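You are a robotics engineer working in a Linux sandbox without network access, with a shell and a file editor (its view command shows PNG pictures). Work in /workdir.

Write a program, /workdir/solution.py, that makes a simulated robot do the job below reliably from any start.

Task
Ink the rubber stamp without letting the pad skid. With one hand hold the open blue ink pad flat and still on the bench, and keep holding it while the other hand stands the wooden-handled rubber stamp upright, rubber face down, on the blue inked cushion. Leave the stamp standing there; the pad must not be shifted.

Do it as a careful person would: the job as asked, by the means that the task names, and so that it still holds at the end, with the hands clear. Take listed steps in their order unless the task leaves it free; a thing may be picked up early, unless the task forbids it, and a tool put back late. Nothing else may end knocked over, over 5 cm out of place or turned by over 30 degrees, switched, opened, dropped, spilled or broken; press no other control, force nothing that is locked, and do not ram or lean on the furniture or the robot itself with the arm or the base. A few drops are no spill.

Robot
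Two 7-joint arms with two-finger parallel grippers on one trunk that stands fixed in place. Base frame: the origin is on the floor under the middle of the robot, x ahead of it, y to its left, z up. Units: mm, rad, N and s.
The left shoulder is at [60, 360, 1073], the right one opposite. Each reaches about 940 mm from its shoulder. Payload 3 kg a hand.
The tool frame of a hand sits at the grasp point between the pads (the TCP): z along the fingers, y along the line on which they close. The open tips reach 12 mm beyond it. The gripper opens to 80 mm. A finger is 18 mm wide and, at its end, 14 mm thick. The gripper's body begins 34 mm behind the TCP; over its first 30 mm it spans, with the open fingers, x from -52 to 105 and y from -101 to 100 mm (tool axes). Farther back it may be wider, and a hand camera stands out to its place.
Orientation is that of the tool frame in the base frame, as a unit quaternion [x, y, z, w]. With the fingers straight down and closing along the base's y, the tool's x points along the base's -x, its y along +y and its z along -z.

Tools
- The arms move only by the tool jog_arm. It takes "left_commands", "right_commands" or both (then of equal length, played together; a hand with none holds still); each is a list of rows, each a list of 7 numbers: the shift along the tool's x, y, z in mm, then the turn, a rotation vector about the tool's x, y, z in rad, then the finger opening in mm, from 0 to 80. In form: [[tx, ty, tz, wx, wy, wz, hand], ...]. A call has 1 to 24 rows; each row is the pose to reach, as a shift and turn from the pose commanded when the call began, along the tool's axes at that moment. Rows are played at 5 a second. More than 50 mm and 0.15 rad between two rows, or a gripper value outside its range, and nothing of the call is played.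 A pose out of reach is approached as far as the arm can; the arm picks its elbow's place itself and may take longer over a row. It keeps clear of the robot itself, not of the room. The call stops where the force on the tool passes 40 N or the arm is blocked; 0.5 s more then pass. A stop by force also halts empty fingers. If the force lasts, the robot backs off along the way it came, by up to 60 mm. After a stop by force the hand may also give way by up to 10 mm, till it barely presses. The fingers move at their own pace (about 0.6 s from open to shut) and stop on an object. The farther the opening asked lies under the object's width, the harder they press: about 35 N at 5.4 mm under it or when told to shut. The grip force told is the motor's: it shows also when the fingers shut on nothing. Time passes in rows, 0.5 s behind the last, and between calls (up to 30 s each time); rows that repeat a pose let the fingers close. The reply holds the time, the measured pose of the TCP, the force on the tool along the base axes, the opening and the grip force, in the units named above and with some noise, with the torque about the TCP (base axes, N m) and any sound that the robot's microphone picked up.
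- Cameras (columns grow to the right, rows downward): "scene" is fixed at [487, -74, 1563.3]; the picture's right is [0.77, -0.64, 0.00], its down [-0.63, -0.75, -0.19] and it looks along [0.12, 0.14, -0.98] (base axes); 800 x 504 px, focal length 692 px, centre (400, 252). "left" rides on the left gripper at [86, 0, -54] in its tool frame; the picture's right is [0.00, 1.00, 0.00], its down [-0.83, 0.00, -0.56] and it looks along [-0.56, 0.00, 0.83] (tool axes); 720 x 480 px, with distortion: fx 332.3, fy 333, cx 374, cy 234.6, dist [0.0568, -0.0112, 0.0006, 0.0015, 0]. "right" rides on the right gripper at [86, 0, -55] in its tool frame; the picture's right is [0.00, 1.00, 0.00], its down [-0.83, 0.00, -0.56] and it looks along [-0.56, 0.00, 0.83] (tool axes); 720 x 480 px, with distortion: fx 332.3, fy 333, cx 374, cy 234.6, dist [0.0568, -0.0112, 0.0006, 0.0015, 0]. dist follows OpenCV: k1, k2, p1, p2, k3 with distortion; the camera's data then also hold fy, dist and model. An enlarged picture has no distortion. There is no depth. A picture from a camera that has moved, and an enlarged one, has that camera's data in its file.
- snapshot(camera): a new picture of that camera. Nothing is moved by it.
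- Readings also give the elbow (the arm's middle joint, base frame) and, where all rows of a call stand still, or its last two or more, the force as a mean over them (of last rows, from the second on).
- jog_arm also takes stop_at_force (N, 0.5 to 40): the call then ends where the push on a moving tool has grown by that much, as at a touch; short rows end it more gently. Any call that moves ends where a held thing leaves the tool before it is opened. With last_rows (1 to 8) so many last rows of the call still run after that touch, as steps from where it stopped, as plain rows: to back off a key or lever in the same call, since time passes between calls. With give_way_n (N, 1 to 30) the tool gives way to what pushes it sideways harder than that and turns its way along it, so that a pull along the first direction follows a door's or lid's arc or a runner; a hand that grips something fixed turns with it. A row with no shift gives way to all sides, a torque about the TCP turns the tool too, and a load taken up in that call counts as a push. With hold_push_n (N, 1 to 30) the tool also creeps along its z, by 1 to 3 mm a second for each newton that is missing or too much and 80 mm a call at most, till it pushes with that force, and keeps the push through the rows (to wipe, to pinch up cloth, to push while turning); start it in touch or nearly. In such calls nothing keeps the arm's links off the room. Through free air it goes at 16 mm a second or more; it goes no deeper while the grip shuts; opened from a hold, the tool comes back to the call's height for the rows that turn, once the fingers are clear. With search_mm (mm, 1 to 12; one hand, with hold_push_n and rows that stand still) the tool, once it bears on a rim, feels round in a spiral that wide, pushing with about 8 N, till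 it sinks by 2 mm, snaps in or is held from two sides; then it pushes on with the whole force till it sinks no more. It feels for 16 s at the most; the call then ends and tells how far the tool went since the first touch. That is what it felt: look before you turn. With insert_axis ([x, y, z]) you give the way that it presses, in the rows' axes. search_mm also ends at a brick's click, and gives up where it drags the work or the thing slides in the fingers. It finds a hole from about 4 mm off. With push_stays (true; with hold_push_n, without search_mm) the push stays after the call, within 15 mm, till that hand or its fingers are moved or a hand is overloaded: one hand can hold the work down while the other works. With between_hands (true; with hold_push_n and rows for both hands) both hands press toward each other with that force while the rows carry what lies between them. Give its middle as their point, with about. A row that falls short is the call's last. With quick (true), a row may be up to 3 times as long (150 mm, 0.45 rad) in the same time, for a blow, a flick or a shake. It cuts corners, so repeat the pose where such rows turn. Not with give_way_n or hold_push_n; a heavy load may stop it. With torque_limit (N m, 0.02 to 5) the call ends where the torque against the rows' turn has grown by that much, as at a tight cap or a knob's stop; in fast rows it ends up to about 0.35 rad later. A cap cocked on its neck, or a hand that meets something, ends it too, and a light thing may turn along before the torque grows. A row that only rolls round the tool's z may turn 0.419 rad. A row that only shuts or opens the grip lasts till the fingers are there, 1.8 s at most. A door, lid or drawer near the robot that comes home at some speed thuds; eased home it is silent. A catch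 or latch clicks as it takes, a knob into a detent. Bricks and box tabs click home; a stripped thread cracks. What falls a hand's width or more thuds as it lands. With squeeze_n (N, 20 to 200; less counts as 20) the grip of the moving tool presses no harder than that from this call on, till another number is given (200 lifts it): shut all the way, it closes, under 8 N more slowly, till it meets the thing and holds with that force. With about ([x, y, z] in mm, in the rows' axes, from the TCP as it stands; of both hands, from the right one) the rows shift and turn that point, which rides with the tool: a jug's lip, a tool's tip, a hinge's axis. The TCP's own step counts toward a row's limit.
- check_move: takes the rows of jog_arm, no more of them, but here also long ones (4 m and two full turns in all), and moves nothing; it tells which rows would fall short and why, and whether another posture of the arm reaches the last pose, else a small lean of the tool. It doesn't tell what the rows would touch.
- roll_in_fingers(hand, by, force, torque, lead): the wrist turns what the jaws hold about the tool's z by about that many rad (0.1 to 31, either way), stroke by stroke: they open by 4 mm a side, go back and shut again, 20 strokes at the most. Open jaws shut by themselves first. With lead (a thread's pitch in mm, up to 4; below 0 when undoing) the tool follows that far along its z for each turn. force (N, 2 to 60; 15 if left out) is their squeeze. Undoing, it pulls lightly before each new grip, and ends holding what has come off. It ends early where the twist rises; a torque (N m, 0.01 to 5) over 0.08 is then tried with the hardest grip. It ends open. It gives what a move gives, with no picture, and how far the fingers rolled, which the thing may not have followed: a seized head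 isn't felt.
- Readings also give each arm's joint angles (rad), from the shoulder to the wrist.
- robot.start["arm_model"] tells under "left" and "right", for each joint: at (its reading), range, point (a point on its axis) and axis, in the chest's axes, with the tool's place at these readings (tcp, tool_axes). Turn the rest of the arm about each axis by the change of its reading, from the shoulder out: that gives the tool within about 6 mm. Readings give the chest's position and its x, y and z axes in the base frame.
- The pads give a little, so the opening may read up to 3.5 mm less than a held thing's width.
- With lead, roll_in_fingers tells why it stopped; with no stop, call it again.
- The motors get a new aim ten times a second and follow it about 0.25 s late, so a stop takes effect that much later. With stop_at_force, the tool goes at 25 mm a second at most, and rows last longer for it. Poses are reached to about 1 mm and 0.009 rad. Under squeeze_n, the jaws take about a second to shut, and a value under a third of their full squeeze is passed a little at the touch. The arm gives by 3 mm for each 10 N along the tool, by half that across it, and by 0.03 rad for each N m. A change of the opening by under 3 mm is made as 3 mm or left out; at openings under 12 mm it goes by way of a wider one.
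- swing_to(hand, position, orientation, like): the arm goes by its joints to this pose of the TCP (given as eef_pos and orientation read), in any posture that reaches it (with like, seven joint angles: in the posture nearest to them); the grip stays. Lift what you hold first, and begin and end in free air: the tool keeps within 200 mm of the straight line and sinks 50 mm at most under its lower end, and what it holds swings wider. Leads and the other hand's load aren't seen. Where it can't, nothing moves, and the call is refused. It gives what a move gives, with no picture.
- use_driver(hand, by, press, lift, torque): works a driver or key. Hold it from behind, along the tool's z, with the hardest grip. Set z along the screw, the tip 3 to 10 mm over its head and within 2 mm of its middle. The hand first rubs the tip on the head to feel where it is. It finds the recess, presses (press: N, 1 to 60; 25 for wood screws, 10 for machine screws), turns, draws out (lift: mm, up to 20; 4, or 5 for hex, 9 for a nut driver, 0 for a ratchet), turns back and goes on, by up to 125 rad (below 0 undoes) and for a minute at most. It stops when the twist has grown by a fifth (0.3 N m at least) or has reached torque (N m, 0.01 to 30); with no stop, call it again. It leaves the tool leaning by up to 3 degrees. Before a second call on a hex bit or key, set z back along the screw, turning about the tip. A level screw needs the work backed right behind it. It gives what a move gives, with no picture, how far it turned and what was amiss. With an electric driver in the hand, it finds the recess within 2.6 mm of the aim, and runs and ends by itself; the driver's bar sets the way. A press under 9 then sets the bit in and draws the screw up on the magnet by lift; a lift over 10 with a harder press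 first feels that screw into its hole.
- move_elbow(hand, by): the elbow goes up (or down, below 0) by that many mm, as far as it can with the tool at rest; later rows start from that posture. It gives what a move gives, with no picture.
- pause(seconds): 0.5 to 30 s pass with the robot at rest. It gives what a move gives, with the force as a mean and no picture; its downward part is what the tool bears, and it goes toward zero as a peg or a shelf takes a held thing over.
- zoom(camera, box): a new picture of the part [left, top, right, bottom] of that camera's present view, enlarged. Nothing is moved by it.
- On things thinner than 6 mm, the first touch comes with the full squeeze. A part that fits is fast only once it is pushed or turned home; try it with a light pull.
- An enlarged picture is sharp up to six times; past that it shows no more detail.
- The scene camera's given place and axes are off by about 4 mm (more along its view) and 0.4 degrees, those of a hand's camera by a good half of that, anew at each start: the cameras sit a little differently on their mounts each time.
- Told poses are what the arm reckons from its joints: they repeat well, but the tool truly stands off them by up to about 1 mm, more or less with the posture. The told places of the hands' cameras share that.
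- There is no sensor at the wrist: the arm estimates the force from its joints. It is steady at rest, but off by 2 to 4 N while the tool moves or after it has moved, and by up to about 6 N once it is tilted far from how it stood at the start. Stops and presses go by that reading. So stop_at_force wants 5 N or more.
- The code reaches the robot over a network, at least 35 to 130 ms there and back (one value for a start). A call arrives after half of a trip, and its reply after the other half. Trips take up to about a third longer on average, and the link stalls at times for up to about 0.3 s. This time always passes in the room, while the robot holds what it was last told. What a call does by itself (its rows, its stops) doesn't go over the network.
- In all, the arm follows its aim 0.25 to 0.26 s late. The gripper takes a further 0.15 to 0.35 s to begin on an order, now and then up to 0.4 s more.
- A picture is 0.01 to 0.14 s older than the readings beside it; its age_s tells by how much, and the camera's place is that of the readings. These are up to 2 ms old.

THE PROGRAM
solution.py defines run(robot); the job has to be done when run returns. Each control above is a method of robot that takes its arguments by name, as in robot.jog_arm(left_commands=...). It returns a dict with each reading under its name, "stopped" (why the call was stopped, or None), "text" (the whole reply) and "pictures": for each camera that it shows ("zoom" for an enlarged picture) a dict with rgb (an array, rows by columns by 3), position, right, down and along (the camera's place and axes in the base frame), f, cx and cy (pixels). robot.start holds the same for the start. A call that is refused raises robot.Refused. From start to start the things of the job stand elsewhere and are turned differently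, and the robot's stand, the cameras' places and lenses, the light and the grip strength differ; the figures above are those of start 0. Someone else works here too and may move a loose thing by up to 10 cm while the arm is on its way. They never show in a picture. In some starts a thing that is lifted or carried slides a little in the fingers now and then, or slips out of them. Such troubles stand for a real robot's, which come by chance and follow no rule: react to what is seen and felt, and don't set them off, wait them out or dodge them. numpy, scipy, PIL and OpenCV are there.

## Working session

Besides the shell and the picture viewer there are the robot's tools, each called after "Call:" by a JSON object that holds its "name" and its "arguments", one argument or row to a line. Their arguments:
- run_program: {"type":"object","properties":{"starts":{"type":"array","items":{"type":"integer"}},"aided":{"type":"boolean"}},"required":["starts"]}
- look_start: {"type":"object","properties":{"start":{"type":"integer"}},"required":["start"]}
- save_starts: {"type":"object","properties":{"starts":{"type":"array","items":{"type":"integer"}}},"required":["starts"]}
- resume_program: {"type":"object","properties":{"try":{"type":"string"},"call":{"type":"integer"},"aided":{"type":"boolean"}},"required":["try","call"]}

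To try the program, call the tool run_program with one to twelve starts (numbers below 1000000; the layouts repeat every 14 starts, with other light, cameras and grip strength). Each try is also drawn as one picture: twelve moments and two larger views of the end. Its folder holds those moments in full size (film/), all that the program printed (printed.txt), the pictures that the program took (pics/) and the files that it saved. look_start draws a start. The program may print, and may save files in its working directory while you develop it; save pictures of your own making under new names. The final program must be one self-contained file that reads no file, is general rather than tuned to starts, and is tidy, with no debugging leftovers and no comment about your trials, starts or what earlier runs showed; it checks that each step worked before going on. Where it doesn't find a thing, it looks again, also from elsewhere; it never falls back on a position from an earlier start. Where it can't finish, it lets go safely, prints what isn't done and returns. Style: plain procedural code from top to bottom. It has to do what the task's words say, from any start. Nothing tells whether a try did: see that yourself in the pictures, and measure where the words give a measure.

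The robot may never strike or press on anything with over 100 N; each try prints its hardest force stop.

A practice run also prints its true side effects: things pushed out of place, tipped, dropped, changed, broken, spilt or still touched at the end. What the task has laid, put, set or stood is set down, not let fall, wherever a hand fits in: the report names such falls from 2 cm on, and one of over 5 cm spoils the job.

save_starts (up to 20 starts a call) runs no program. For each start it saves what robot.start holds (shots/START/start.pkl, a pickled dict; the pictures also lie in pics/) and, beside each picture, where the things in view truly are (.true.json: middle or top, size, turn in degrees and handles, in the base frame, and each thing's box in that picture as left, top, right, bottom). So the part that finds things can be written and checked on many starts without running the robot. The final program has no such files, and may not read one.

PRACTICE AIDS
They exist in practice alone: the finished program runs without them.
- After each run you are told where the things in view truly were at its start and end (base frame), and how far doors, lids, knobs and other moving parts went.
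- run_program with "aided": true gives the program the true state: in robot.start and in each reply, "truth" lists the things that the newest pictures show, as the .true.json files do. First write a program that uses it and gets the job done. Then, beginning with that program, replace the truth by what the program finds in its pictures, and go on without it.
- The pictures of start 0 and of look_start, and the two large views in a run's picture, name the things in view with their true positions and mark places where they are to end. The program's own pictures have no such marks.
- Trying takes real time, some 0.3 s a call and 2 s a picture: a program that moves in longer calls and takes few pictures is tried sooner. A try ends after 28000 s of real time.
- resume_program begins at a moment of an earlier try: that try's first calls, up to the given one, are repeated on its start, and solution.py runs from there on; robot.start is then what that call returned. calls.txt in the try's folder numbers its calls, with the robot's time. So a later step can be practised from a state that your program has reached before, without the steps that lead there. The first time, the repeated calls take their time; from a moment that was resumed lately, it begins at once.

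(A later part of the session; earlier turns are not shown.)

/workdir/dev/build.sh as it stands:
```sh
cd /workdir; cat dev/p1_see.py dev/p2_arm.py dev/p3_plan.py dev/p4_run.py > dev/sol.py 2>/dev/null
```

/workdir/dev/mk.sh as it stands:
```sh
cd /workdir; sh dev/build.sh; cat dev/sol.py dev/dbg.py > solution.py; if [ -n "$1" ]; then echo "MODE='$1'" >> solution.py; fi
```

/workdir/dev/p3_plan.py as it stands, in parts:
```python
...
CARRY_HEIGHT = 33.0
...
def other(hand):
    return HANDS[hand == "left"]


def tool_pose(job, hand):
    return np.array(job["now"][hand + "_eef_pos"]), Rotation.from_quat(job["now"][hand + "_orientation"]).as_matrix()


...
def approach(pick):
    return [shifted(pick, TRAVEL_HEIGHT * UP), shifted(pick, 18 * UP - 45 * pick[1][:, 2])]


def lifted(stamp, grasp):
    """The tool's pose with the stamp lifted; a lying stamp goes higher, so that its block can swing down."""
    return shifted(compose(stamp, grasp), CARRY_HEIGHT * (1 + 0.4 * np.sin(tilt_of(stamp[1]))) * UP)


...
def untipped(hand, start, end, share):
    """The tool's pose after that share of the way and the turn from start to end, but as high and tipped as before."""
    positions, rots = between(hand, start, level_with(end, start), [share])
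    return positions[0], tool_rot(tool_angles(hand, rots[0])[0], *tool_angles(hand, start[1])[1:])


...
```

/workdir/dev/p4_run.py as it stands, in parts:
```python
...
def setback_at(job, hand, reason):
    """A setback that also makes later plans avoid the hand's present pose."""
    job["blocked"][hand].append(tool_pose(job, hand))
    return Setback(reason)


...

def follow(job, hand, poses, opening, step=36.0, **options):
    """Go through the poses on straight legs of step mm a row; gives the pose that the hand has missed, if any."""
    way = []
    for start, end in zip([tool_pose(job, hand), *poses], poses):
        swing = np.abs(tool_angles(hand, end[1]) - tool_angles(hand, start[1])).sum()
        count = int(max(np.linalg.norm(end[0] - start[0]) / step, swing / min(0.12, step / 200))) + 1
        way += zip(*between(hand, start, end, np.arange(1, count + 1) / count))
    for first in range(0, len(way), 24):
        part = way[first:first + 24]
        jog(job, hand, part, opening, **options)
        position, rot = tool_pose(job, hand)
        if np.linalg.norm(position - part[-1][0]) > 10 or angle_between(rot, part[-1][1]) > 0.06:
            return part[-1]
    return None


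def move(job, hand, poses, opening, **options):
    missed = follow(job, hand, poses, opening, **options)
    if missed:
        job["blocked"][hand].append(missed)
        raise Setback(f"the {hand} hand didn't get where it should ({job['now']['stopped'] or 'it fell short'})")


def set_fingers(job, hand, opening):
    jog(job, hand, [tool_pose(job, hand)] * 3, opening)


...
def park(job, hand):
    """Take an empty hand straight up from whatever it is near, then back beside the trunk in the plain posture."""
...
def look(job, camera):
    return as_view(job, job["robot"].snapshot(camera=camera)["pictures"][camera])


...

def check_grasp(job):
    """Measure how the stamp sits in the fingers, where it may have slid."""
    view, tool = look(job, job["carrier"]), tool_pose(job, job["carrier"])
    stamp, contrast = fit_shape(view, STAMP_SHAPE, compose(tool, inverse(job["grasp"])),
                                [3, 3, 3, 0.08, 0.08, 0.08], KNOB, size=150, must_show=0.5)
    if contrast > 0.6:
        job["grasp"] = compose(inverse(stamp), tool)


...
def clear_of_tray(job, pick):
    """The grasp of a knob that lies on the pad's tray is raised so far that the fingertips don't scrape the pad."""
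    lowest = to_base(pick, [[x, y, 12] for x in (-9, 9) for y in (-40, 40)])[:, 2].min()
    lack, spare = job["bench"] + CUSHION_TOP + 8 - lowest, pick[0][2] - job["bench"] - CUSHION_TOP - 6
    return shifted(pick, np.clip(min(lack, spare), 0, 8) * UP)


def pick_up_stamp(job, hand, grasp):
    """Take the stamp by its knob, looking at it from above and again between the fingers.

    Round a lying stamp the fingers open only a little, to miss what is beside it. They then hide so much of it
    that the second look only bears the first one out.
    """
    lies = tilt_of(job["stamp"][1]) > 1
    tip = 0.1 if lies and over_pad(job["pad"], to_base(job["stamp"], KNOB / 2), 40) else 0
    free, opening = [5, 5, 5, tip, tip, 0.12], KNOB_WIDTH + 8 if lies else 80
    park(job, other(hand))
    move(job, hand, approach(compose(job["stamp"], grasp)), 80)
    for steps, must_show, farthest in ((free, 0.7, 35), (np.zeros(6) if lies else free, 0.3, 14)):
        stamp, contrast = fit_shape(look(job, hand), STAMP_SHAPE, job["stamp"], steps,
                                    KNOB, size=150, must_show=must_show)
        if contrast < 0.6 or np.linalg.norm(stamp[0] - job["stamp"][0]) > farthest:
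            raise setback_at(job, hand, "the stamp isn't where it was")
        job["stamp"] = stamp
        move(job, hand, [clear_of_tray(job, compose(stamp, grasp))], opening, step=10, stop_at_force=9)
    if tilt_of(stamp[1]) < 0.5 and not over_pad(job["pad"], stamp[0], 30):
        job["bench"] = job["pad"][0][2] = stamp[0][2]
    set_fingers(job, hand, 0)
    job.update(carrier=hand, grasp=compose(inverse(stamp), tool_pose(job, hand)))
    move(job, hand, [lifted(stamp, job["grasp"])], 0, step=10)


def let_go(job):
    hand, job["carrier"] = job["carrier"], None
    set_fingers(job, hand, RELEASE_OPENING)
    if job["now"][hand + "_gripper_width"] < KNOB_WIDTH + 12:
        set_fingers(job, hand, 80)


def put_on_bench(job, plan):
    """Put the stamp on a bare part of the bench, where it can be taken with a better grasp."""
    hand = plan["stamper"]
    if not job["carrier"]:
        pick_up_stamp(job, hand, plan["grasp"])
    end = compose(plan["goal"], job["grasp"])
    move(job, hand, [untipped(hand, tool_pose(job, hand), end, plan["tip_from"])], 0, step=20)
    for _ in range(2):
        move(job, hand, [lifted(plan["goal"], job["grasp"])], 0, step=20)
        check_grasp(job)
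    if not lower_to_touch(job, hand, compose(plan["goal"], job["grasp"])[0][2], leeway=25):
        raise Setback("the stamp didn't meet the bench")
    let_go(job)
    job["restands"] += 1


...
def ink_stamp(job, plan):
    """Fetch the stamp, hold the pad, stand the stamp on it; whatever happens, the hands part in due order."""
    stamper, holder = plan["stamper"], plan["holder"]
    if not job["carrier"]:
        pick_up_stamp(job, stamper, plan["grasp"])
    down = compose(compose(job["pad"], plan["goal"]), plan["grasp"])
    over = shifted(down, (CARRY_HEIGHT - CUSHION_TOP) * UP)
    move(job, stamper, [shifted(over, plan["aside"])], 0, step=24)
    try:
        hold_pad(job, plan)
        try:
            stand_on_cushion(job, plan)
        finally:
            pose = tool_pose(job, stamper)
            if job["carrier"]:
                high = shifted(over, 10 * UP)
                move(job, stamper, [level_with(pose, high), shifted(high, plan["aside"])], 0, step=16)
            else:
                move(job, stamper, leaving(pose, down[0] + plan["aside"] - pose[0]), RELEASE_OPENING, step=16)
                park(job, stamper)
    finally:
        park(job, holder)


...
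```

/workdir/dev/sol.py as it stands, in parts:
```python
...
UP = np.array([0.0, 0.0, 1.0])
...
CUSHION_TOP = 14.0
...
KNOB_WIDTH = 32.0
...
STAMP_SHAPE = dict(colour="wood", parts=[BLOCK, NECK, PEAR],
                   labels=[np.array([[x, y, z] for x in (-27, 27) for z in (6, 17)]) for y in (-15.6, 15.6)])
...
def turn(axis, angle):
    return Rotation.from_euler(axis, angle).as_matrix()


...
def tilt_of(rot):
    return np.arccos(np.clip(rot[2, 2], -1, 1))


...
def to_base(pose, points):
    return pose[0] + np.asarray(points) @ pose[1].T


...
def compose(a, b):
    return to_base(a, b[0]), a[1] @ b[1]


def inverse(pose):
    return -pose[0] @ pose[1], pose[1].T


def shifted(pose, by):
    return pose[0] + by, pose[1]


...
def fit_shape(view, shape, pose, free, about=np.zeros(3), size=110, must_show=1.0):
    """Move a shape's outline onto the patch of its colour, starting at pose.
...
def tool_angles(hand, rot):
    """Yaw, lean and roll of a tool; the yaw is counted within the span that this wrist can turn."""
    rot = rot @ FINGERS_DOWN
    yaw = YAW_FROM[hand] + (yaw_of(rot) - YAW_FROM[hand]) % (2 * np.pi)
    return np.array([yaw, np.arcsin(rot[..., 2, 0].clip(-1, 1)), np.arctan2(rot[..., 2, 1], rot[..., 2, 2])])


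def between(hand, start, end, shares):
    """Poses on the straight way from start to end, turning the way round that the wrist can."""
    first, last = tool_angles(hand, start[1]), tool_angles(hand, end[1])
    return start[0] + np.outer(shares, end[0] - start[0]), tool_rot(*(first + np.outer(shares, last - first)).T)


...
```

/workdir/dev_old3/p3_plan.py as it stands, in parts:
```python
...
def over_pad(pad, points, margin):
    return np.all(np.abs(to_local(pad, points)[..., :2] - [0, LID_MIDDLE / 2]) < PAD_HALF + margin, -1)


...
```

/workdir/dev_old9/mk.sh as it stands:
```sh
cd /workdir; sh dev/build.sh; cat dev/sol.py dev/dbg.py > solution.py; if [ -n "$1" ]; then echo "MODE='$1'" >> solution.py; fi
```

View /workdir/runs/050_start153/film.png

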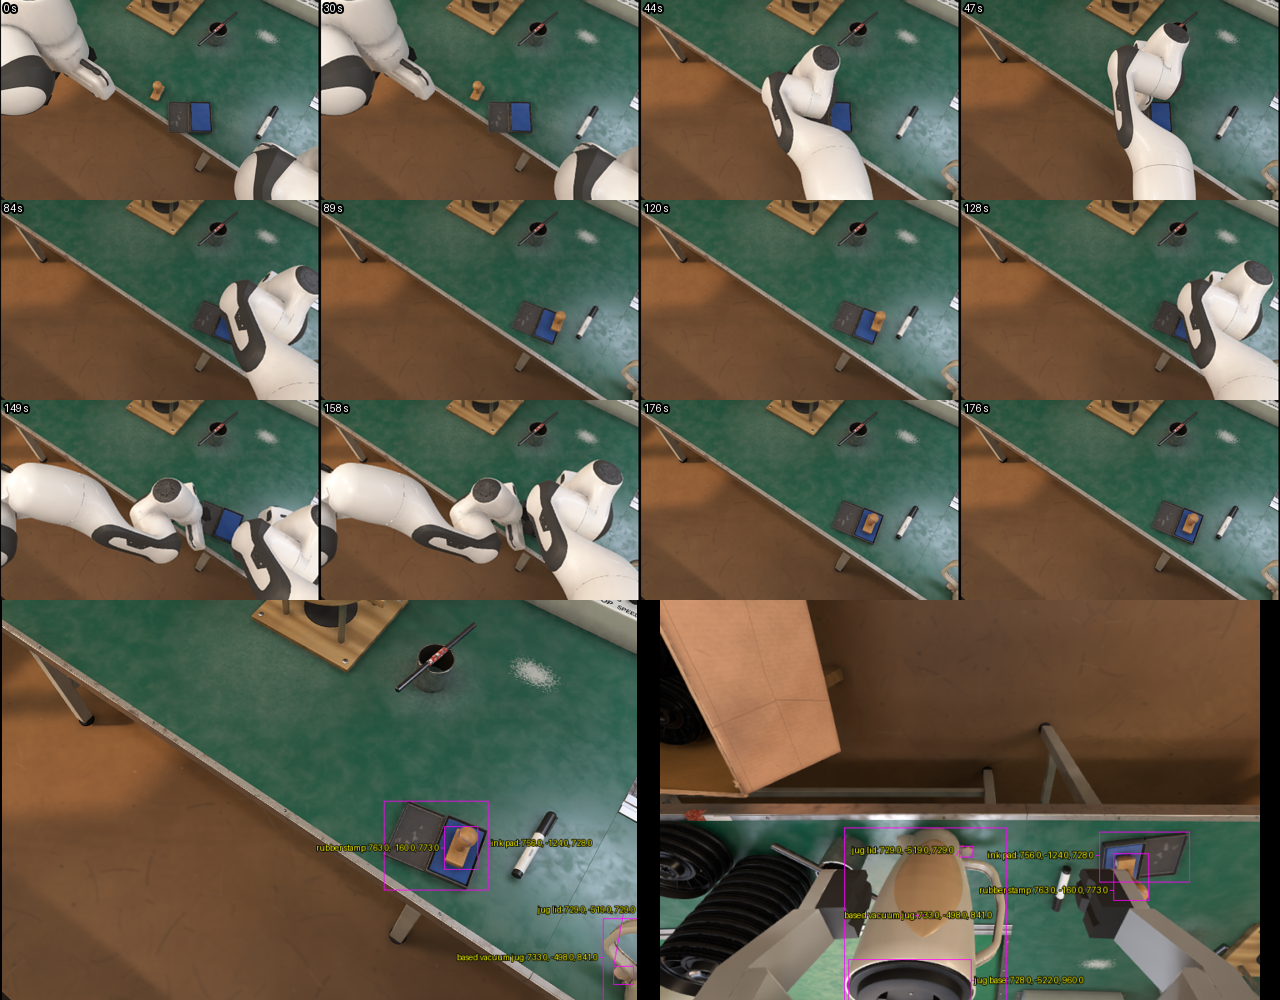

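```bash
cd /workdir; python3 - <<'E'
p='dev/p4_run.py'; s=open(p).read()
old=s[s.index('def pick_up_stamp'):s.index('def let_go')]
new='''def pick_up_stamp(job, hand, grasp):
    """Take the stamp by its knob. Round a lying one the fingers come down half shut, to miss what is beside it."""
    hover, opening = (22, KNOB_WIDTH + 8) if tilt_of(job["stamp"][1]) > 1 else (0, 80)
    park(job, other(hand))
    move(job, hand, approach(compose(job["stamp"], grasp)), 80)
    stamp = check_stamp(job, hand, must_show=0.7, farthest=35)
    move(job, hand, [shifted(compose(stamp, grasp), hover * UP)], 80, step=10, stop_at_force=9)
    stamp = check_stamp(job, hand, must_show=0.3, farthest=14)
    if hover:
        set_fingers(job, hand, opening)
    move(job, hand, [clear_of_tray(job, compose(stamp, grasp))], opening, step=10, stop_at_force=9)
    if tilt_of(stamp[1]) < 0.5 and not over_pad(job["pad"], stamp[0], 30):
        job["bench"] = job["pad"][0][2] = stamp[0][2]
    set_fingers(job, hand, 0)
    job.update(carrier=hand, grasp=compose(inverse(stamp), tool_pose(job, hand)))
    move(job, hand, [lifted(stamp, job["grasp"])], 0, step=10)


def carry(job, end):
    """Take the stamp along, low over the bench but higher over the pad, which a sliding stamp would drag."""
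    hand, poses = job["carrier"], []
    start = tool_pose(job, hand)
    for pose in zip(*between(hand, start, end, shares_for(hand, start, end, 20))):
        face = compose(pose, inverse(job["grasp"]))[0]
        lack = max(job["bench"] + CUSHION_TOP + CARRY_HEIGHT - face[2], 0)
        poses.append(shifted(pose, lack * over_pad(job["pad"], face, 40) * UP))
    move(job, hand, poses, 0)


'''
s=s.replace(old,new)
s=s.replace('''def check_grasp(job):''','''def check_stamp(job, hand, must_show, farthest):
    """Measure the stamp again from the hand that comes for it; one that lies on the pad may slope."""
    tip = 0.1 if tilt_of(job["stamp"][1]) > 1 and over_pad(job["pad"], to_base(job["stamp"], KNOB / 2), 40) else 0
    stamp, contrast = fit_shape(look(job, hand), STAMP_SHAPE, job["stamp"], [5, 5, 5, tip, tip, 0.12],
                                KNOB, size=150, must_show=must_show)
    if contrast < 0.6 or np.linalg.norm(stamp[0] - job["stamp"][0]) > farthest:
        raise setback_at(job, hand, "the stamp isn't where it was")
    job["stamp"] = stamp
    return stamp


def check_grasp(job):''')
old=s[s.index('def follow'):s.index('    for first in range(0, len(way), 24):')]
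new='''def shares_for(hand, start, end, step):
    """The shares of the way from start to end that make rows of step mm at most, or as small a turn."""
    swing = np.abs(tool_angles(hand, end[1]) - tool_angles(hand, start[1])).sum()
    count = int(max(np.linalg.norm(end[0] - start[0]) / step, swing / min(0.12, step / 200))) + 1
    return np.arange(1, count + 1) / count


def follow(job, hand, poses, opening, step=36.0, **options):
    """Go through the poses on straight legs; gives the pose that the hand has missed, if any."""
    way = []
    for start, end in zip([tool_pose(job, hand), *poses], poses):
        way += zip(*between(hand, start, end, shares_for(hand, start, end, step)))
'''
s=s.replace(old,new)
a='''    move(job, hand, [untipped(hand, tool_pose(job, hand), end, plan["tip_from"])], 0, step=20)
    for _ in range(2):
        move(job, hand, [lifted(plan["goal"], job["grasp"])], 0, step=20)
'''
b='''    carry(job, untipped(hand, tool_pose(job, hand), end, plan["tip_from"]))
    for _ in range(2):
        carry(job, lifted(plan["goal"], job["grasp"]))
'''
assert a in s; s=s.replace(a,b)
a='''    move(job, stamper, [shifted(over, plan["aside"])], 0, step=24)
'''
assert a in s; s=s.replace(a,'''    carry(job, shifted(over, plan["aside"]))
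''')
open(p,'w').write(s)
E
grep -n "carry\b" dev/p3_plan.py dev/p4_run.py
```

```text
dev/p3_plan.py:199:        carry_cost, carry = judge_way(job, stamper, [start, shifted(over, aside), over], KNOB_WIDTH)
dev/p3_plan.py:201:        passing = min(gaps(come[-1:], carry[7:]).min(), gaps(come[-1:], leave).min(),
dev/p3_plan.py:204:                + gap_cost(min(gaps(carry[7:8], come).min(), gaps(job["parked"][holder], carry).min()) - 10)
dev/p3_plan.py:230:def judge_carry(job, hand, start, end, share):
dev/p3_plan.py:261:        carry_cost, share = min((judge_carry(job, hand, start, lifted(goal, grasp), share), share)
dev/p4_run.py:268:def carry(job, end):
dev/p4_run.py:292:    carry(job, untipped(hand, tool_pose(job, hand), end, plan["tip_from"]))
dev/p4_run.py:294:        carry(job, lifted(plan["goal"], job["grasp"]))
dev/p4_run.py:346:    carry(job, shifted(over, plan["aside"]))
```

```bash
cd /workdir; sed -i 's/^def carry(job, end)/def carry_to(job, end)/; s/    carry(job, /    carry_to(job, /' dev/p4_run.py; grep -n "carry_to" dev/p4_run.py; sh dev/mk.sh lay; python3 -m pyflakes dev/sol.py 2>&1 | head; awk 'length>120' dev/sol.py; wc -l dev/sol.py
```

```text
268:def carry_to(job, end):
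292:    carry_to(job, untipped(hand, tool_pose(job, hand), end, plan["tip_from"]))
294:        carry_to(job, lifted(plan["goal"], job["grasp"]))
346:    carry_to(job, shifted(over, plan["aside"]))
python3.13: No module named pyflakes
1109 dev/sol.py
```

Call:
{"name": "run_program", "arguments": {
  "starts": [126,128,129,130,132,133,135,136,137,138,139,153],
  "aided": true
}}

```text
start 126: the program ran to its end; ended at 175 s after 64 calls; force stops 0; side effects: none; picture: runs/051_start126/film.png
truly, at the start (base frame, mm): ink pad middle [605.0, 35.0, 728.0], turned 11.0 degrees; rubber stamp middle [762.0, 11.0, 759.0], turned 49.0 degrees; ink pad top [612.0, -1.0, 734.0], turned 11.0 degrees; jug base middle [628.0, -522.0, 960.0], turned 78.0 degrees; based vacuum jug middle [633.0, -498.0, 841.0], turned 78.0 degrees; marker pen middle [750.0, -260.0, 729.0], turned 0.0 degrees; jug lid middle [629.0, -519.0, 729.0], turned to 0.0 degrees (shut 0.0, open 70.0)
truly, at the end (base frame, mm): ink pad middle [606.0, 34.0, 728.0], turned 11.0 degrees; rubber stamp middle [613.0, 4.0, 773.0], turned -168.0 degrees; ink pad top [613.0, -1.0, 734.0], turned 11.0 degrees; jug base middle [628.0, -522.0, 960.0], turned 78.0 degrees; based vacuum jug middle [633.0, -498.0, 841.0], turned 78.0 degrees; jug lid middle [629.0, -519.0, 729.0], turned to 0.0 degrees (shut 0.0, open 70.0); socket wrench middle [638.0, -688.0, 756.0], turned -136.0 degrees
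truly, parts that move: jug lid turns from 0 (shut) to 70 (open) degrees: 0 at the start, 0 to 0 on the way, 0 at the end
Setback: test drop
Done: the stamp stands on the cushion.

start 128: the program ran to its end; ended at 286 s after 94 calls; force stops 0; side effects: none; picture: runs/051_start128/film.png
truly, at the start (base frame, mm): ink pad middle [790.0, -49.0, 728.0], turned -89.0 degrees; rubber stamp middle [706.0, 73.0, 759.0], turned -74.0 degrees; ink pad top [754.0, -50.0, 734.0], turned -89.0 degrees; marker pen middle [800.0, -310.0, 729.0], turned 0.0 degrees; based vacuum jug middle [683.0, -548.0, 841.0], turned 78.0 degrees; jug lid middle [679.0, -569.0, 729.0], turned to 0.0 degrees (shut 0.0, open 70.0)
truly, at the end (base frame, mm): ink pad middle [733.0, -62.0, 728.0], turned -98.0 degrees; rubber stamp middle [697.0, -47.0, 773.0], turned -97.0 degrees; ink pad top [697.0, -57.0, 734.0], turned -98.0 degrees; jug base middle [678.0, -572.0, 960.0], turned 78.0 degrees; based vacuum jug middle [683.0, -548.0, 841.0], turned 78.0 degrees; jug lid middle [679.0, -569.0, 729.0], turned to 0.0 degrees (shut 0.0, open 70.0)
truly, parts that move: jug lid turns from 0 (shut) to 70 (open) degrees: 0 at the start, 0 to 0 on the way, 0 at the end
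Setback: test drop
Setback: the pad isn't where it was
Done: the stamp stands on the cushion.

start 129: the program ran to its end; ended at 247 s after 84 calls; force stops 0; side effects: none; picture: runs/051_start129/film.png
truly, at the start (base frame, mm): ink pad middle [709.0, -118.0, 728.0], turned -64.0 degrees; rubber stamp middle [678.0, 46.0, 759.0], turned -131.0 degrees; ink pad top [676.0, -134.0, 734.0], turned -64.0 degrees; based vacuum jug middle [683.0, -548.0, 841.0], turned 78.0 degrees; marker pen middle [800.0, -310.0, 729.0], turned 0.0 degrees; jug lid middle [679.0, -569.0, 729.0], turned to 0.0 degrees (shut 0.0, open 70.0)
truly, at the end (base frame, mm): ink pad middle [710.0, -118.0, 728.0], turned -64.0 degrees; rubber stamp middle [677.0, -134.0, 773.0], turned -63.0 degrees; ink pad top [677.0, -134.0, 734.0], turned -64.0 degrees; jug base middle [678.0, -572.0, 960.0], turned 78.0 degrees; based vacuum jug middle [683.0, -548.0, 841.0], turned 78.0 degrees; jug lid middle [679.0, -569.0, 729.0], turned to 0.0 degrees (shut 0.0, open 70.0)
truly, parts that move: jug lid turns from 0 (shut) to 70 (open) degrees: 0 at the start, 0 to 0 on the way, 0 at the end
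Setback: test drop
Done: the stamp stands on the cushion.

start 130: the program ran to its end; ended at 1120 s after 226 calls; force stops 0; side effects: stamp tipped; picture: runs/051_start130/film.png
truly, at the start (base frame, mm): ink pad middle [710.0, -72.0, 728.0], turned -23.0 degrees; rubber stamp middle [647.0, 147.0, 759.0], turned 170.0 degrees; ink pad top [696.0, -105.0, 734.0], turned -23.0 degrees; marker pen middle [750.0, -260.0, 729.0], turned 0.0 degrees; jug base middle [628.0, -522.0, 960.0], turned 78.0 degrees; based vacuum jug middle [633.0, -498.0, 841.0], turned 78.0 degrees; jug lid middle [629.0, -519.0, 729.0], turned to 0.0 degrees (shut 0.0, open 70.0); socket wrench middle [950.0, 60.0, 756.0], turned -10.0 degrees
truly, at the end (base frame, mm): ink pad middle [710.0, -72.0, 728.0], turned -23.0 degrees; rubber stamp middle [888.0, -182.0, 736.0], turned -166.0 degrees; ink pad top [696.0, -105.0, 734.0], turned -23.0 degrees; jug base middle [628.0, -522.0, 960.0], turned 78.0 degrees; based vacuum jug middle [633.0, -498.0, 841.0], turned 78.0 degrees; jug lid middle [629.0, -519.0, 729.0], turned to 0.0 degrees (shut 0.0, open 70.0); socket wrench middle [638.0, -688.0, 756.0], turned -136.0 degrees
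truly, parts that move: jug lid turns from 0 (shut) to 70 (open) degrees: 0 at the start, 0 to 0 on the way, 0 at the end
Setback: test drop
Setback: the stamp isn't where it was
Setback: there is no way for both hands to work at the pad, as things lie
Setback: there is no way for both hands to work at the pad, as things lie
Setback: there is no way for both hands to work at the pad, as things lie
Setback: there is no way for both hands to work at the pad, as things lie
Setback: there is no way for both hands to work at the pad, as things lie
Setback: there is no way for both hands to work at the pad, as things lie
Setback: there is no way for both hands to work at the pad, as things lie
Setback: there is no way for both hands to work at the pad, as things lie
Setback: there is no way for both hands to work at the pad, as things lie
Setback: there is no way for both hands to work at the pad, as things lie
Setback: there is no way for both hands to work at the pad, as things lie
Setback: there is no way for both hands to work at the pad, as things lie
Setback: there is no way for both hands to work at the pad, as things lie
Setback: there is no way for both hands to work at the pad, as things lie
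Setback: there is no way for both hands to work at the pad, as things lie
Setback: there is no way for both hands to work at the pad, as things lie
Setback: there is no way for both hands to work at the pad, as things lie
Setback: there is no way for both hands to work at the pad, as things lie
Setback: there is no way for both hands to work at the pad, as things lie
Setback: there is no way for both hands to work at the pad, as things lie
Setback: there is no way for both hands to work at the pad, as things lie
Setback: there is no way for both hands to work at the pad, as things lie
Not done: the stamp has not been stood on the cushion of the held pad.

start 132: the program ran to its end; ended at 276 s after 93 calls; force stops 0; side effects: none; picture: runs/051_start132/film.png
truly, at the start (base frame, mm): ink pad middle [680.0, -55.0, 728.0], turned 85.0 degrees; rubber stamp middle [832.0, 172.0, 759.0], turned 108.0 degrees; ink pad top [716.0, -58.0, 734.0], turned 85.0 degrees; jug base middle [678.0, -472.0, 960.0], turned 78.0 degrees; based vacuum jug middle [683.0, -448.0, 841.0], turned 78.0 degrees; jug lid middle [679.0, -469.0, 729.0], turned to 0.0 degrees (shut 0.0, open 70.0); marker pen middle [800.0, -210.0, 729.0], turned 0.0 degrees; socket wrench middle [688.0, -638.0, 756.0], turned -136.0 degrees
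truly, at the end (base frame, mm): ink pad middle [680.0, -55.0, 728.0], turned 85.0 degrees; rubber stamp middle [715.0, -61.0, 773.0], turned -93.0 degrees; ink pad top [716.0, -58.0, 734.0], turned 85.0 degrees; jug base middle [678.0, -472.0, 960.0], turned 78.0 degrees; based vacuum jug middle [683.0, -448.0, 841.0], turned 78.0 degrees; jug lid middle [679.0, -469.0, 729.0], turned to 0.0 degrees (shut 0.0, open 70.0); socket wrench middle [688.0, -638.0, 756.0], turned -136.0 degrees
truly, parts that move: jug lid turns from 0 (shut) to 70 (open) degrees: 0 at the start, 0 to 0 on the way, 0 at the end; jug lid turns from 0 (shut) to 70 (open) degrees: 0 at the start, 0 to 0 on the way, 0 at the end; jug lid turns from 0 (shut) to 70 (open) degrees: 0 at the start, 0 to 0 on the way, 0 at the end
Setback: test drop
Setback: the stamp isn't where it was
Done: the stamp stands on the cushion.

start 133: the program ran to its end; ended at 314 s after 101 calls; force stops 0; side effects: none; picture: runs/051_start133/film.png
truly, at the start (base frame, mm): ink pad middle [735.0, 54.0, 728.0], turned -137.0 degrees; rubber stamp middle [665.0, 294.0, 759.0], turned -148.0 degrees; ink pad top [710.0, 80.0, 734.0], turned -137.0 degrees; based vacuum jug middle [683.0, -498.0, 841.0], turned 78.0 degrees; socket wrench middle [688.0, -688.0, 756.0], turned -136.0 degrees; jug base middle [761.0, -850.0, 878.0], turned 80.0 degrees; jug base middle [761.0, -850.0, 860.0], turned -171.0 degrees; jug base middle [760.0, -850.0, 842.0], turned 35.0 degrees; jug base middle [761.0, -850.0, 824.0], turned 156.0 degrees; jug base middle [760.0, -850.0, 806.0], turned 62.0 degrees; jug base middle [760.0, -850.0, 788.0], turned -36.0 degrees; jug base middle [759.0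, -850.0, 770.0], turned 9.0 degrees; jug base middle [760.0, -849.0, 752.0], turned 172.0 degrees; jug base middle [760.0, -850.0, 734.0], turned -157.0 degrees; jug base middle [676.0, -971.0, 770.0], turned 108.0 degrees; jug base middle [676.0, -972.0, 752.0], turned 62.0 degrees
truly, at the end (base frame, mm): ink pad middle [736.0, 54.0, 728.0], turned -137.0 degrees; rubber stamp middle [711.0, 79.0, 773.0], turned -137.0 degrees; ink pad top [712.0, 81.0, 734.0], turned -137.0 degrees; jug base middle [678.0, -522.0, 960.0], turned 78.0 degrees; based vacuum jug middle [683.0, -498.0, 841.0], turned 78.0 degrees; jug lid middle [679.0, -519.0, 729.0], turned to 0.0 degrees (shut 0.0, open 70.0)
truly, parts that move: jug lid turns from 0 (shut) to 70 (open) degrees: 0 at the start, 0 to 0 on the way, 0 at the end
Setback: test drop
Setback: the stamp isn't where it was
Done: the stamp stands on the cushion.

start 135: the program ran to its end; ended at 232 s after 83 calls; force stops 0; side effects: none; picture: runs/051_start135/film.png
truly, at the start (base frame, mm): ink pad middle [729.0, -18.0, 728.0], turned 107.0 degrees; rubber stamp middle [681.0, 209.0, 759.0], turned 120.0 degrees; ink pad top [764.0, -7.0, 734.0], turned 107.0 degrees; marker pen middle [800.0, -260.0, 729.0], turned 0.0 degrees; based vacuum jug middle [683.0, -498.0, 841.0], turned 78.0 degrees
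truly, at the end (base frame, mm): ink pad middle [729.0, -19.0, 728.0], turned 107.0 degrees; rubber stamp middle [765.0, -5.0, 773.0], turned 106.0 degrees; ink pad top [764.0, -8.0, 734.0], turned 107.0 degrees; jug base middle [678.0, -522.0, 960.0], turned 78.0 degrees; based vacuum jug middle [683.0, -498.0, 841.0], turned 78.0 degrees; jug lid middle [679.0, -519.0, 729.0], turned to 0.0 degrees (shut 0.0, open 70.0)
truly, parts that move: jug lid turns from 0 (shut) to 70 (open) degrees: 0 at the start, 0 to 0 on the way, 0 at the end
Setback: test drop
Done: the stamp stands on the cushion.

start 136: the program ran to its end; ended at 271 s after 93 calls; force stops 0; side effects: none; picture: runs/051_start136/film.png
truly, at the start (base frame, mm): ink pad middle [731.0, 178.0, 728.0], turned -93.0 degrees; rubber stamp middle [596.0, 242.0, 759.0], turned -70.0 degrees; ink pad top [695.0, 180.0, 734.0], turned -93.0 degrees; marker pen middle [750.0, -210.0, 729.0], turned 0.0 degrees
truly, at the end (base frame, mm): ink pad middle [710.0, 109.0, 728.0], turned -88.0 degrees; rubber stamp middle [673.0, 105.0, 773.0], turned -88.0 degrees; ink pad top [674.0, 107.0, 734.0], turned -88.0 degrees; jug base middle [628.0, -472.0, 960.0], turned 78.0 degrees; based vacuum jug middle [633.0, -448.0, 841.0], turned 78.0 degrees; jug lid middle [629.0, -469.0, 729.0], turned to 0.0 degrees (shut 0.0, open 70.0); socket wrench middle [638.0, -638.0, 756.0], turned -136.0 degrees
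truly, parts that move: jug lid turns from 0 (shut) to 70 (open) degrees: 0 at the start, 0 to 0 on the way, 0 at the end
Setback: test drop
Setback: the pad isn't where it was
Done: the stamp stands on the cushion.

start 137: the program ran to its end; ended at 333 s after 118 calls; force stops 0; side effects: none; picture: runs/051_start137/film.png
truly, at the start (base frame, mm): ink pad middle [646.0, -117.0, 728.0], turned 104.0 degrees; rubber stamp middle [739.0, 348.0, 759.0], turned -138.0 degrees; ink pad top [681.0, -109.0, 734.0], turned 104.0 degrees; marker pen middle [750.0, -260.0, 729.0], turned 0.0 degrees; based vacuum jug middle [633.0, -498.0, 841.0], turned 78.0 degrees; jug lid middle [629.0, -519.0, 729.0], turned to 0.0 degrees (shut 0.0, open 70.0)
truly, at the end (base frame, mm): ink pad middle [668.0, -181.0, 728.0], turned 102.0 degrees; rubber stamp middle [702.0, -162.0, 773.0], turned -79.0 degrees; ink pad top [703.0, -174.0, 734.0], turned 102.0 degrees; jug base middle [628.0, -522.0, 960.0], turned 78.0 degrees; based vacuum jug middle [633.0, -498.0, 841.0], turned 78.0 degrees; jug lid middle [629.0, -519.0, 729.0], turned to 0.0 degrees (shut 0.0, open 70.0); socket wrench middle [638.0, -688.0, 756.0], turned -136.0 degrees
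truly, parts that move: jug lid turns from 0 (shut) to 70 (open) degrees: 0 at the start, 0 to 0 on the way, 0 at the end
Setback: test drop
Setback: the pad isn't where it was
Done: the stamp stands on the cushion.

start 138: the program ran to its end; ended at 238 s after 81 calls; force stops 0; side effects: none; picture: runs/051_start138/film.png
truly, at the start (base frame, mm): ink pad middle [792.0, -76.0, 728.0], turned 86.0 degrees; rubber stamp middle [619.0, 197.0, 759.0], turned 3.0 degrees; ink pad top [828.0, -78.0, 734.0], turned 86.0 degrees; marker pen middle [750.0, -260.0, 729.0], turned 0.0 degrees; based vacuum jug middle [633.0, -498.0, 841.0], turned 78.0 degrees; jug lid middle [629.0, -519.0, 729.0], turned to 0.0 degrees (shut 0.0, open 70.0)
truly, at the end (base frame, mm): ink pad middle [794.0, -76.0, 728.0], turned 86.0 degrees; rubber stamp middle [830.0, -89.0, 773.0], turned 85.0 degrees; ink pad top [830.0, -79.0, 734.0], turned 86.0 degrees; jug base middle [628.0, -522.0, 960.0], turned 78.0 degrees; based vacuum jug middle [633.0, -498.0, 841.0], turned 78.0 degrees; jug lid middle [629.0, -519.0, 729.0], turned to 0.0 degrees (shut 0.0, open 70.0); socket wrench middle [638.0, -688.0, 756.0], turned -136.0 degrees
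truly, parts that move: jug lid turns from 0 (shut) to 70 (open) degrees: 0 at the start, 0 to 0 on the way, 0 at the end
Setback: test drop
Done: the stamp stands on the cushion.

start 139: the program ran to its end; ended at 271 s after 90 calls; force stops 0; side effects: none; picture: runs/051_start139/film.png
truly, at the start (base frame, mm): ink pad middle [714.0, -38.0, 728.0], turned 34.0 degrees; rubber stamp middle [725.0, 104.0, 759.0], turned 11.0 degrees; ink pad top [735.0, -68.0, 734.0], turned 34.0 degrees; jug base middle [728.0, -522.0, 960.0], turned 78.0 degrees; based vacuum jug middle [733.0, -498.0, 841.0], turned 78.0 degrees; marker pen middle [850.0, -260.0, 729.0], turned 0.0 degrees; jug lid middle [729.0, -519.0, 729.0], turned to 0.0 degrees (shut 0.0, open 70.0)
truly, at the end (base frame, mm): ink pad middle [714.0, -39.0, 728.0], turned 35.0 degrees; rubber stamp middle [734.0, -68.0, 773.0], turned -146.0 degrees; ink pad top [735.0, -68.0, 734.0], turned 35.0 degrees; jug base middle [728.0, -522.0, 960.0], turned 78.0 degrees; based vacuum jug middle [733.0, -498.0, 841.0], turned 78.0 degrees; jug lid middle [729.0, -519.0, 729.0], turned to 0.0 degrees (shut 0.0, open 70.0)
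truly, parts that move: jug lid turns from 0 (shut) to 70 (open) degrees: 0 at the start, 0 to 0 on the way, 0 at the end
Setback: test drop
Setback: the right hand didn't get where it should (it fell short)
Done: the stamp stands on the cushion.

start 153: the program ran to its end; ended at 272 s after 88 calls; force stops 0; side effects: none; picture: runs/051_start153/film.png
truly, at the start (base frame, mm): ink pad middle [714.0, -38.0, 728.0], turned 34.0 degrees; rubber stamp middle [725.0, 104.0, 759.0], turned 11.0 degrees; ink pad top [735.0, -68.0, 734.0], turned 34.0 degrees; jug base middle [728.0, -522.0, 960.0], turned 78.0 degrees; based vacuum jug middle [733.0, -498.0, 841.0], turned 78.0 degrees; jug lid middle [729.0, -519.0, 729.0], turned to 0.0 degrees (shut 0.0, open 70.0); marker pen middle [850.0, -260.0, 729.0], turned 0.0 degrees; socket wrench middle [738.0, -688.0, 756.0], turned -136.0 degrees
truly, at the end (base frame, mm): ink pad middle [715.0, -38.0, 728.0], turned 34.0 degrees; rubber stamp middle [732.0, -63.0, 773.0], turned 41.0 degrees; ink pad top [735.0, -67.0, 734.0], turned 34.0 degrees; jug base middle [728.0, -522.0, 960.0], turned 78.0 degrees; based vacuum jug middle [733.0, -498.0, 841.0], turned 78.0 degrees; jug lid middle [729.0, -519.0, 729.0], turned to 0.0 degrees (shut 0.0, open 70.0)
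truly, parts that move: jug lid turns from 0 (shut) to 70 (open) degrees: 0 at the start, 0 to 0 on the way, 0 at the end
Setback: the right hand didn't get where it should (it fell short)
Setback: the stamp isn't between the fingers
Setback: the right hand didn't get where it should (it fell short)
Done: the stamp stands on the cushion.
```

```bash
cd /workdir; grep -v "blue" runs/051_start130/log.txt | cut -c1-200 | head -48; echo ....; for s in 139 153; do grep -B5 "fell short" runs/051_start$s/log.txt | cut -c1-200; done; echo; grep -h "wood.*tilt \([6-9]\|10\)[0-9]" runs/051_*/log.txt | cut -c1-150
```

```text
[1] check: every row is in reach
STATE pad [ 702. -105.  720.] -24 stamp [653. 152. 720.] tilt 0 carrier None
PLAN right cost 63 pick [61. 20.  0.] set [51. 20.  0.] hold [-129.   24.    0.] [-32.  91.  18.] goal [ 0.  0. 14.] aside [104. -60.   0.] bench 720.2
[2] 32.4 l n9 [430.0 449.9 1049.5] F[1.2 -0.2 0.7] w79.9 g0.0 q[-0.1 -0.5 -0.2 2.6 -0.1 1.0 -0.2]    
[3] 35.8 r n14 [644.1 138.0 841.2] F[-0.4 0.8 0.4] w79.9 g0.2 q[0.4 0.9 0.4 1.5 -0.2 0.5 -0.3]    
    fit04 right wood [647.  146.8 721.9] yaw 169 tilt 0.0 c 0.96 moved [-5.9 -5.1  1.7] err [-0.  -0.2  1.9] yaw -1 true tilt 0
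[5] 39.1 r n6 [647.3 145.6 782.8] F[-0.3 0.2 -0.3] w79.9 g0.1 q[0.4 1.0 0.3 1.4 -0.3 0.4 -0.3] {'stop_at_force': 9}   
    fit05 right wood [646.7 146.2 721.7] yaw 170 tilt 0.0 c 0.95 moved [-0.3 -0.6 -0.3] err [-0.3 -0.8  1.7] yaw -0 true tilt 0
[7] 40.3 r n1 [645.9 145.0 782.2] F[-0.8 0.5 -0.3] w79.9 g0.1 q[0.4 1.0 0.4 1.4 -0.3 0.4 -0.4] {'stop_at_force': 9}   
[8] 41.9 r n3 [645.8 145.2 782.3] F[-0.8 0.5 -0.3] w29.4 g41.6 q[0.4 1.0 0.4 1.4 -0.3 0.4 -0.4]    
[9] 43.3 r n4 [645.9 144.6 815.2] F[-0.8 1.4 0.0] w29.4 g41.6 q[0.4 1.0 0.4 1.5 -0.3 0.5 -0.4]    
[10] 48.9 r n24 [796.3 -146.2 811.6] F[0.9 -1.1 -1.3] w29.4 g42.2 q[0.4 1.0 -0.0 1.3 -0.7 0.9 -0.5]    
[11] 50.2 r n4 [795.3 -147.6 788.1] F[-0.1 0.6 -1.1] w29.4 g42.2 q[0.4 1.1 -0.1 1.2 -0.8 1.0 -0.5]    
[12] 52.0 r n3 [795.5 -148.1 787.3] F[0.3 0.4 -1.0] w79.9 g0.0 q[0.4 1.1 -0.1 1.2 -0.8 1.0 -0.5]    
Setback: test drop
[13] 53.8 r n6 [795.2 -147.3 912.3] F[1.0 -0.6 -1.2] w79.9 g0.0 q[0.4 0.9 -0.1 1.3 -0.7 1.1 -0.6]    
[14] 58.2 r n19 [429.2 -449.1 1049.4] F[0.3 -0.6 -1.0] w79.9 g0.0 q[0.0 -0.5 -0.3 2.6 -0.1 1.0 -0.1]    
[18] 67.1 l n7 [519.3 220.6 1050.7] F[-0.9 -0.2 2.4] w79.9 g0.0 q[0.2 -0.2 0.1 2.3 0.0 1.0 0.3]    
[19] 69.1 r n7 [518.6 -219.5 1049.9] F[-0.4 -0.4 -1.1] w79.9 g0.0 q[0.3 -0.2 0.0 2.3 0.0 1.0 0.3]    
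[22] check: every row is in reach
[23] check: every row is in reach
STATE pad [ 701. -105.  722.] -24 stamp [ 806. -196.  738.] tilt 90 carrier None
PLAN restand right cost 113 pick [-78.  10.   0.] set [105. -80.   0.] at [ 660. -210.  722.]
[24] 119.8 l n7 [430.8 449.5 1049.9] F[2.0 1.3 0.1] w79.9 g0.0 q[-0.1 -0.5 -0.2 2.6 -0.1 1.0 -0.2]    
[25] 123.4 r n15 [790.4 -130.4 799.7] F[-0.1 -0.1 -1.4] w79.9 g0.0 q[0.4 1.1 -0.1 1.1 -0.1 1.0 1.7]    
    fit14 right wood [ 845.7 -191.4  750.3] yaw -133 tilt 90.0 c 0.33 moved [39.5  4.6 12.7] err [-30.    5.   14.3] yaw 34 true tilt 89
Setback: the stamp isn't where it was
[27] 125.4 r n6 [790.1 -130.9 923.7] F[0.0 0.2 -2.4] w79.9 g0.0 q[0.4 0.9 -0.1 1.1 -0.1 1.2 1.7]    
[28] 129.6 r n14 [430.6 -449.2 1050.1] F[0.5 0.7 -0.9] w79.9 g0.0 q[0.1 -0.5 -0.3 2.6 -0.2 1.0 -0.1]    
[32] 135.2 l n7 [519.8 220.8 1050.1] F[1.0 0.6 1.8] w79.9 g0.1 q[0.1 -0.2 0.1 2.3 0.0 1.0 0.3]    
[33] 137.9 r n7 [518.0 -221.2 1049.5] F[0.6 0.1 -0.8] w79.9 g0.0 q[0.3 -0.2 -0.0 2.3 -0.0 1.0 0.3]    
STATE pad [ 701. -105.  722.] -24 stamp [ 896. -224.  738.] tilt 90 carrier None
PLAN none
[36] 170.0 l n7 [429.9 450.6 1049.8] F[-0.6 -1.8 2.0] w79.9 g0.0 q[-0.1 -0.5 -0.2 2.6 -0.1 1.0 -0.2]    
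[37] 172.8 r n7 [432.3 -448.6 1049.9] F[-0.1 -0.6 -1.0] w79.9 g0.1 q[0.1 -0.5 -0.3 2.6 -0.2 1.0 -0.1]    
Setback: there is no way for both hands to work at the pad, as things lie
[41] 179.0 l n7 [519.6 219.1 1050.3] F[-1.0 -1.5 0.9] w79.9 g0.2 q[0.1 -0.2 0.2 2.3 0.0 1.0 0.3]    
[42] 181.8 r n7 [519.5 -221.6 1050.3] F[-0.2 0.4 -1.0] w79.9 g0.1 q[0.3 -0.2 0.0 2.3 0.0 1.0 0.3]    
STATE pad [ 701. -105.  722.] -24 stamp [ 897. -223.  738.] tilt 90 carrier None
PLAN none
[45] 214.7 r n7 [430.3 -449.3 1050.8] F[-0.3 -0.5 -1.2] w79.9 g0.0 q[0.1 -0.5 -0.3 2.6 -0.2 1.0 -0.1]    
[46] 216.7 l n7 [430.3 450.2 1049.8] F[-1.5 -1.3 1.5] w79.9 g0.1 q[-0.1 -0.5 -0.2 2.6 -0.1 1.0 -0.2]    
Setback: there is no way for both hands to work at the pad, as things lie
[50] 224.2 l n7 [520.1 219.3 1049.5] F[0.4 0.9 0.1] w79.9 g0.1 q[0.1 -0.2 0.2 2.3 0.0 1.0 0.3]    
[51] 226.9 r n7 [519.4 -221.6 1050.0] F[0.5 0.4 -1.5] w79.9 g0.0 q[0.3 -0.2 0.0 2.3 0.0 1.0 0.3]    
STATE pad [ 701. -105.  722.] -24 stamp [ 897. -223.  738.] tilt 90 carrier None
PLAN none
[54] 259.8 r n7 [430.4 -449.1 1051.2] F[-0.5 1.0 -0.8] w79.9 g0.0 q[0.1 -0.5 -0.3 2.6 -0.2 1.0 -0.1]    
....
[29] 122.6 r n3 [784.0 -63.6 767.0] F[0.2 0.9 0.4] w40.0 g0.0 q[0.2 1.1 0.2 1.1 -0.2 0.8 1.8]    
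[30] 123.7 r n2 [784.4 -61.9 753.9] F[0.1 0.1 -0.5] w40.0 g0.1 q[0.2 1.2 0.3 1.1 -0.2 0.8 1.7] {'stop_at_force': 9}   
[31] 125.2 r n3 [784.5 -62.0 753.8] F[0.3 0.3 -0.6] w30.0 g20.1 q[0.2 1.2 0.3 1.1 -0.2 0.8 1.7]    
[32] 126.8 r n5 [784.6 -62.2 800.7] F[-0.8 -0.4 -1.3] w30.0 g19.9 q[0.2 1.1 0.3 1.1 -0.2 0.9 1.7]    
[33] 129.4 r n15 [818.8 -121.8 800.3] F[-0.3 0.5 -0.9] w30.0 g20.0 q[0.2 1.4 0.4 0.5 -0.2 1.3 0.7]    
Setback: the right hand didn't get where it should (it fell short)
    fit05 right wood [724.7 105.4 714.3] yaw 11 tilt 0.0 c 0.90 moved [ 0.4  1.2 -1.7] err [-0.3  1.4 -5.7] yaw -0 true tilt 0
[7] 42.5 r n1 [724.4 104.6 774.9] F[0.3 0.8 0.8] w80.1 g0.0 q[0.3 1.2 0.4 1.0 -0.1 0.7 -1.0] {'stop_at_force': 9}   
[8] 44.4 r n3 [724.9 104.1 774.7] F[0.2 1.4 0.0] w30.0 g26.8 q[0.3 1.2 0.4 1.0 -0.1 0.7 -1.0]    
[9] 45.8 r n4 [724.8 103.9 807.1] F[0.5 0.2 -1.2] w30.0 g26.2 q[0.3 1.2 0.4 1.1 -0.1 0.8 -1.0]    
[10] 48.0 r n23 [734.7 56.5 807.0] F[0.6 1.2 -0.4] w30.0 g26.2 q[0.3 1.4 0.4 0.5 -0.1 1.3 -1.8]    
Setback: the right hand didn't get where it should (it fell short)
--
    fit16 right wood [741.1  38.7 739.5] yaw -136 tilt 93.8 c 0.93 moved [-1.6 -6.7  9.2] err [ 0.9 -3.4 -2.1] yaw 1 true tilt 99
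[30] 139.7 r n8 [697.2 82.5 760.5] F[0.6 -1.4 -0.7] w79.8 g0.1 q[0.7 1.5 0.3 0.5 -1.1 1.4 -1.4] {'stop_at_force': 9}   
    fit17 right wood [740.7  37.6 738.2] yaw -137 tilt 93.4 c 0.93 moved [-0.4 -1.1 -1.3] err [ 0.7 -4.3 -3.2] yaw 0 true tilt 99
[32] 142.3 r n3 [697.1 82.5 761.5] F[-0.3 -1.2 -0.1] w39.9 g0.0 q[0.7 1.5 0.3 0.5 -1.1 1.4 -1.4]    
[33] 143.9 r n3 [696.5 82.1 759.2] F[0.3 -1.0 -0.9] w39.9 g0.1 q[0.7 1.5 0.3 0.4 -1.1 1.5 -1.4] {'stop_at_force': 9}   
Setback: the right hand didn't get where it should (it fell short)

    fit14 right wood [ 723.4 -109.2  734.4] yaw -157 tilt 90.0 c 0.93 moved [ 3.1 -2.   4.1] err [-1.1 -3.4 -1.6] yaw 0 true tilt 89
    fit15 right wood [ 723.8 -110.   734.3] yaw -156 tilt 90.0 c 0.92 moved [ 0.3 -0.8 -0.1] err [-0.8 -4.3 -1.7] yaw 1 true tilt 89
    fit14 left wood [704.8  49.5 733.9] yaw 136 tilt 90.0 c 0.94 moved [-0.1  2.1  1. ] err [-3.9  0.4 -2.1] yaw -0 true tilt 89
    fit15 left wood [705.6  50.  733.7] yaw 136 tilt 90.0 c 0.93 moved [ 0.8  0.5 -0.2] err [-3.2  0.9 -2.3] yaw -0 true tilt 89
    fit12 right wood [ 704.5 -203.8  738.7] yaw 82 tilt 90.0 c 0.86 moved [-3.2 -8.8  5.4] err [ 2.1 -1.2 -0.3] yaw 4 true tilt 99
    fit13 right wood [ 706.5 -203.4  739.2] yaw 81 tilt 90.0 c 0.81 moved [2.  0.4 0.5] err [ 4.1 -1.2  0.2] yaw 3 true tilt 99
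    fit14 right wood [ 845.7 -191.4  750.3] yaw -133 tilt 90.0 c 0.33 moved [39.5  4.6 12.7] err [-30.    5.   14.3] yaw 34 true tilt 89
    fit14 left wood [825.3  70.5 742.9] yaw -121 tilt 90.0 c 0.84 moved [38.7 -5.6  5.9] err [-21.1   5.6   6.9] yaw -1 true tilt 89
    fit23 left wood [841.9  66.2 737.6] yaw -120 tilt 90.0 c 0.94 moved [-1.8  1.7  0.5] err [-4.7  0.9  1.6] yaw -0 true tilt 89
    fit24 left wood [842.8  65.6 735.7] yaw -120 tilt 90.0 c 0.96 moved [ 0.9 -0.5 -1.9] err [-3.9  0.2 -0.3] yaw -0 true tilt 89
    fit12 left wood [641.4 254.5 746.4] yaw 91 tilt 90.0 c 0.30 moved [-3.4 11.1 11.3] err [-55.6 -27.1  10.4] yaw -8 true tilt 89
    fit21 left wood [702.3 276.8 736.4] yaw 98 tilt 90.0 c 0.86 moved [ 7.7 -4.1  1.3] err [4.9 0.4 0.4] yaw -1 true tilt 89
    fit22 left wood [706.8 276.6 739.7] yaw 99 tilt 90.0 c 0.93 moved [ 4.5 -0.2  3.3] err [9.4 0.4 3.7] yaw -0 true tilt 89
    fit14 left wood [729.6 215.5 732.7] yaw 19 tilt 90.0 c 0.94 moved [-0.6 -2.8  1. ] err [-0.5 -1.3 -3.3] yaw 0 true tilt 89
    fit15 left wood [729.6 216.3 732.1] yaw 19 tilt 90.0 c 0.93 moved [-0.   0.8 -0.7] err [-0.7 -0.6 -3.9] yaw 0 true tilt 89
    fit12 left wood [617.7 137.4 738.6] yaw 100 tilt 78.7 c 0.82 moved [0.7 2.1 4.5] err [1.6 2.2 2.2] yaw 1 true tilt 74
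    fit13 left wood [618.6 136.1 741. ] yaw 102 tilt 78.9 c 0.76 moved [ 0.8 -1.3  2.5] err [2.3 1.3 4.5] yaw 3 true tilt 74
    fit13 left wood [712.8 110.4 730.8] yaw -40 tilt 90.0 c 0.95 moved [0.8 0.9 0.2] err [ 1.8  2.5 -5.2] yaw 0 true tilt 89
    fit14 left wood [714.1 111.2 729.2] yaw -40 tilt 90.0 c 0.88 moved [ 1.3  0.7 -1.6] err [ 3.   3.3 -6.8] yaw -0 true tilt 89
    fit12 right wood [683.6  36.7 732.7] yaw 4 tilt 90.0 c 0.94 moved [ 0.7 -5.9  1. ] err [-2.9 -0.3 -3.3] yaw 1 true tilt 89
    fit13 right wood [683.6  36.8 732.8] yaw 4 tilt 90.0 c 0.96 moved [-0.   0.2  0.1] err [-3.  -0.1 -3.2] yaw 1 true tilt 89
    fit14 right wood [ 795.7 -118.   730.5] yaw -168 tilt 74.9 c 0.96 moved [-4.8  7.6 -2. ] err [ 1.2 -2.1 -3.3] yaw -0 true tilt 74
    fit15 right wood [ 796.  -116.4  730.1] yaw -168 tilt 73.5 c 0.96 moved [ 0.3  1.6 -0.5] err [ 1.3 -0.8 -2.8] yaw 0 true tilt 74
    fit16 right wood [741.1  38.7 739.5] yaw -136 tilt 93.8 c 0.93 moved [-1.6 -6.7  9.2] err [ 0.9 -3.4 -2.1] yaw 1 true tilt 99
    fit17 right wood [740.7  37.6 738.2] yaw -137 tilt 93.4 c 0.93 moved [-0.4 -1.1 -1.3] err [ 0.7 -4.3 -3.2] yaw 0 true tilt 99
    fit26 right wood [742.5  39.7 737.4] yaw -135 tilt 91.3 c 0.91 moved [-1.1 -6.1  7.1] err [ 1.6 -3.  -2.5] yaw 2 true tilt 99
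    fit27 right wood [741.4  38.3 736.1] yaw -137 tilt 91.3 c 0.90 moved [-1.1 -1.5 -1.3] err [ 1.5 -3.5 -3.8] yaw 0 true tilt 99
```

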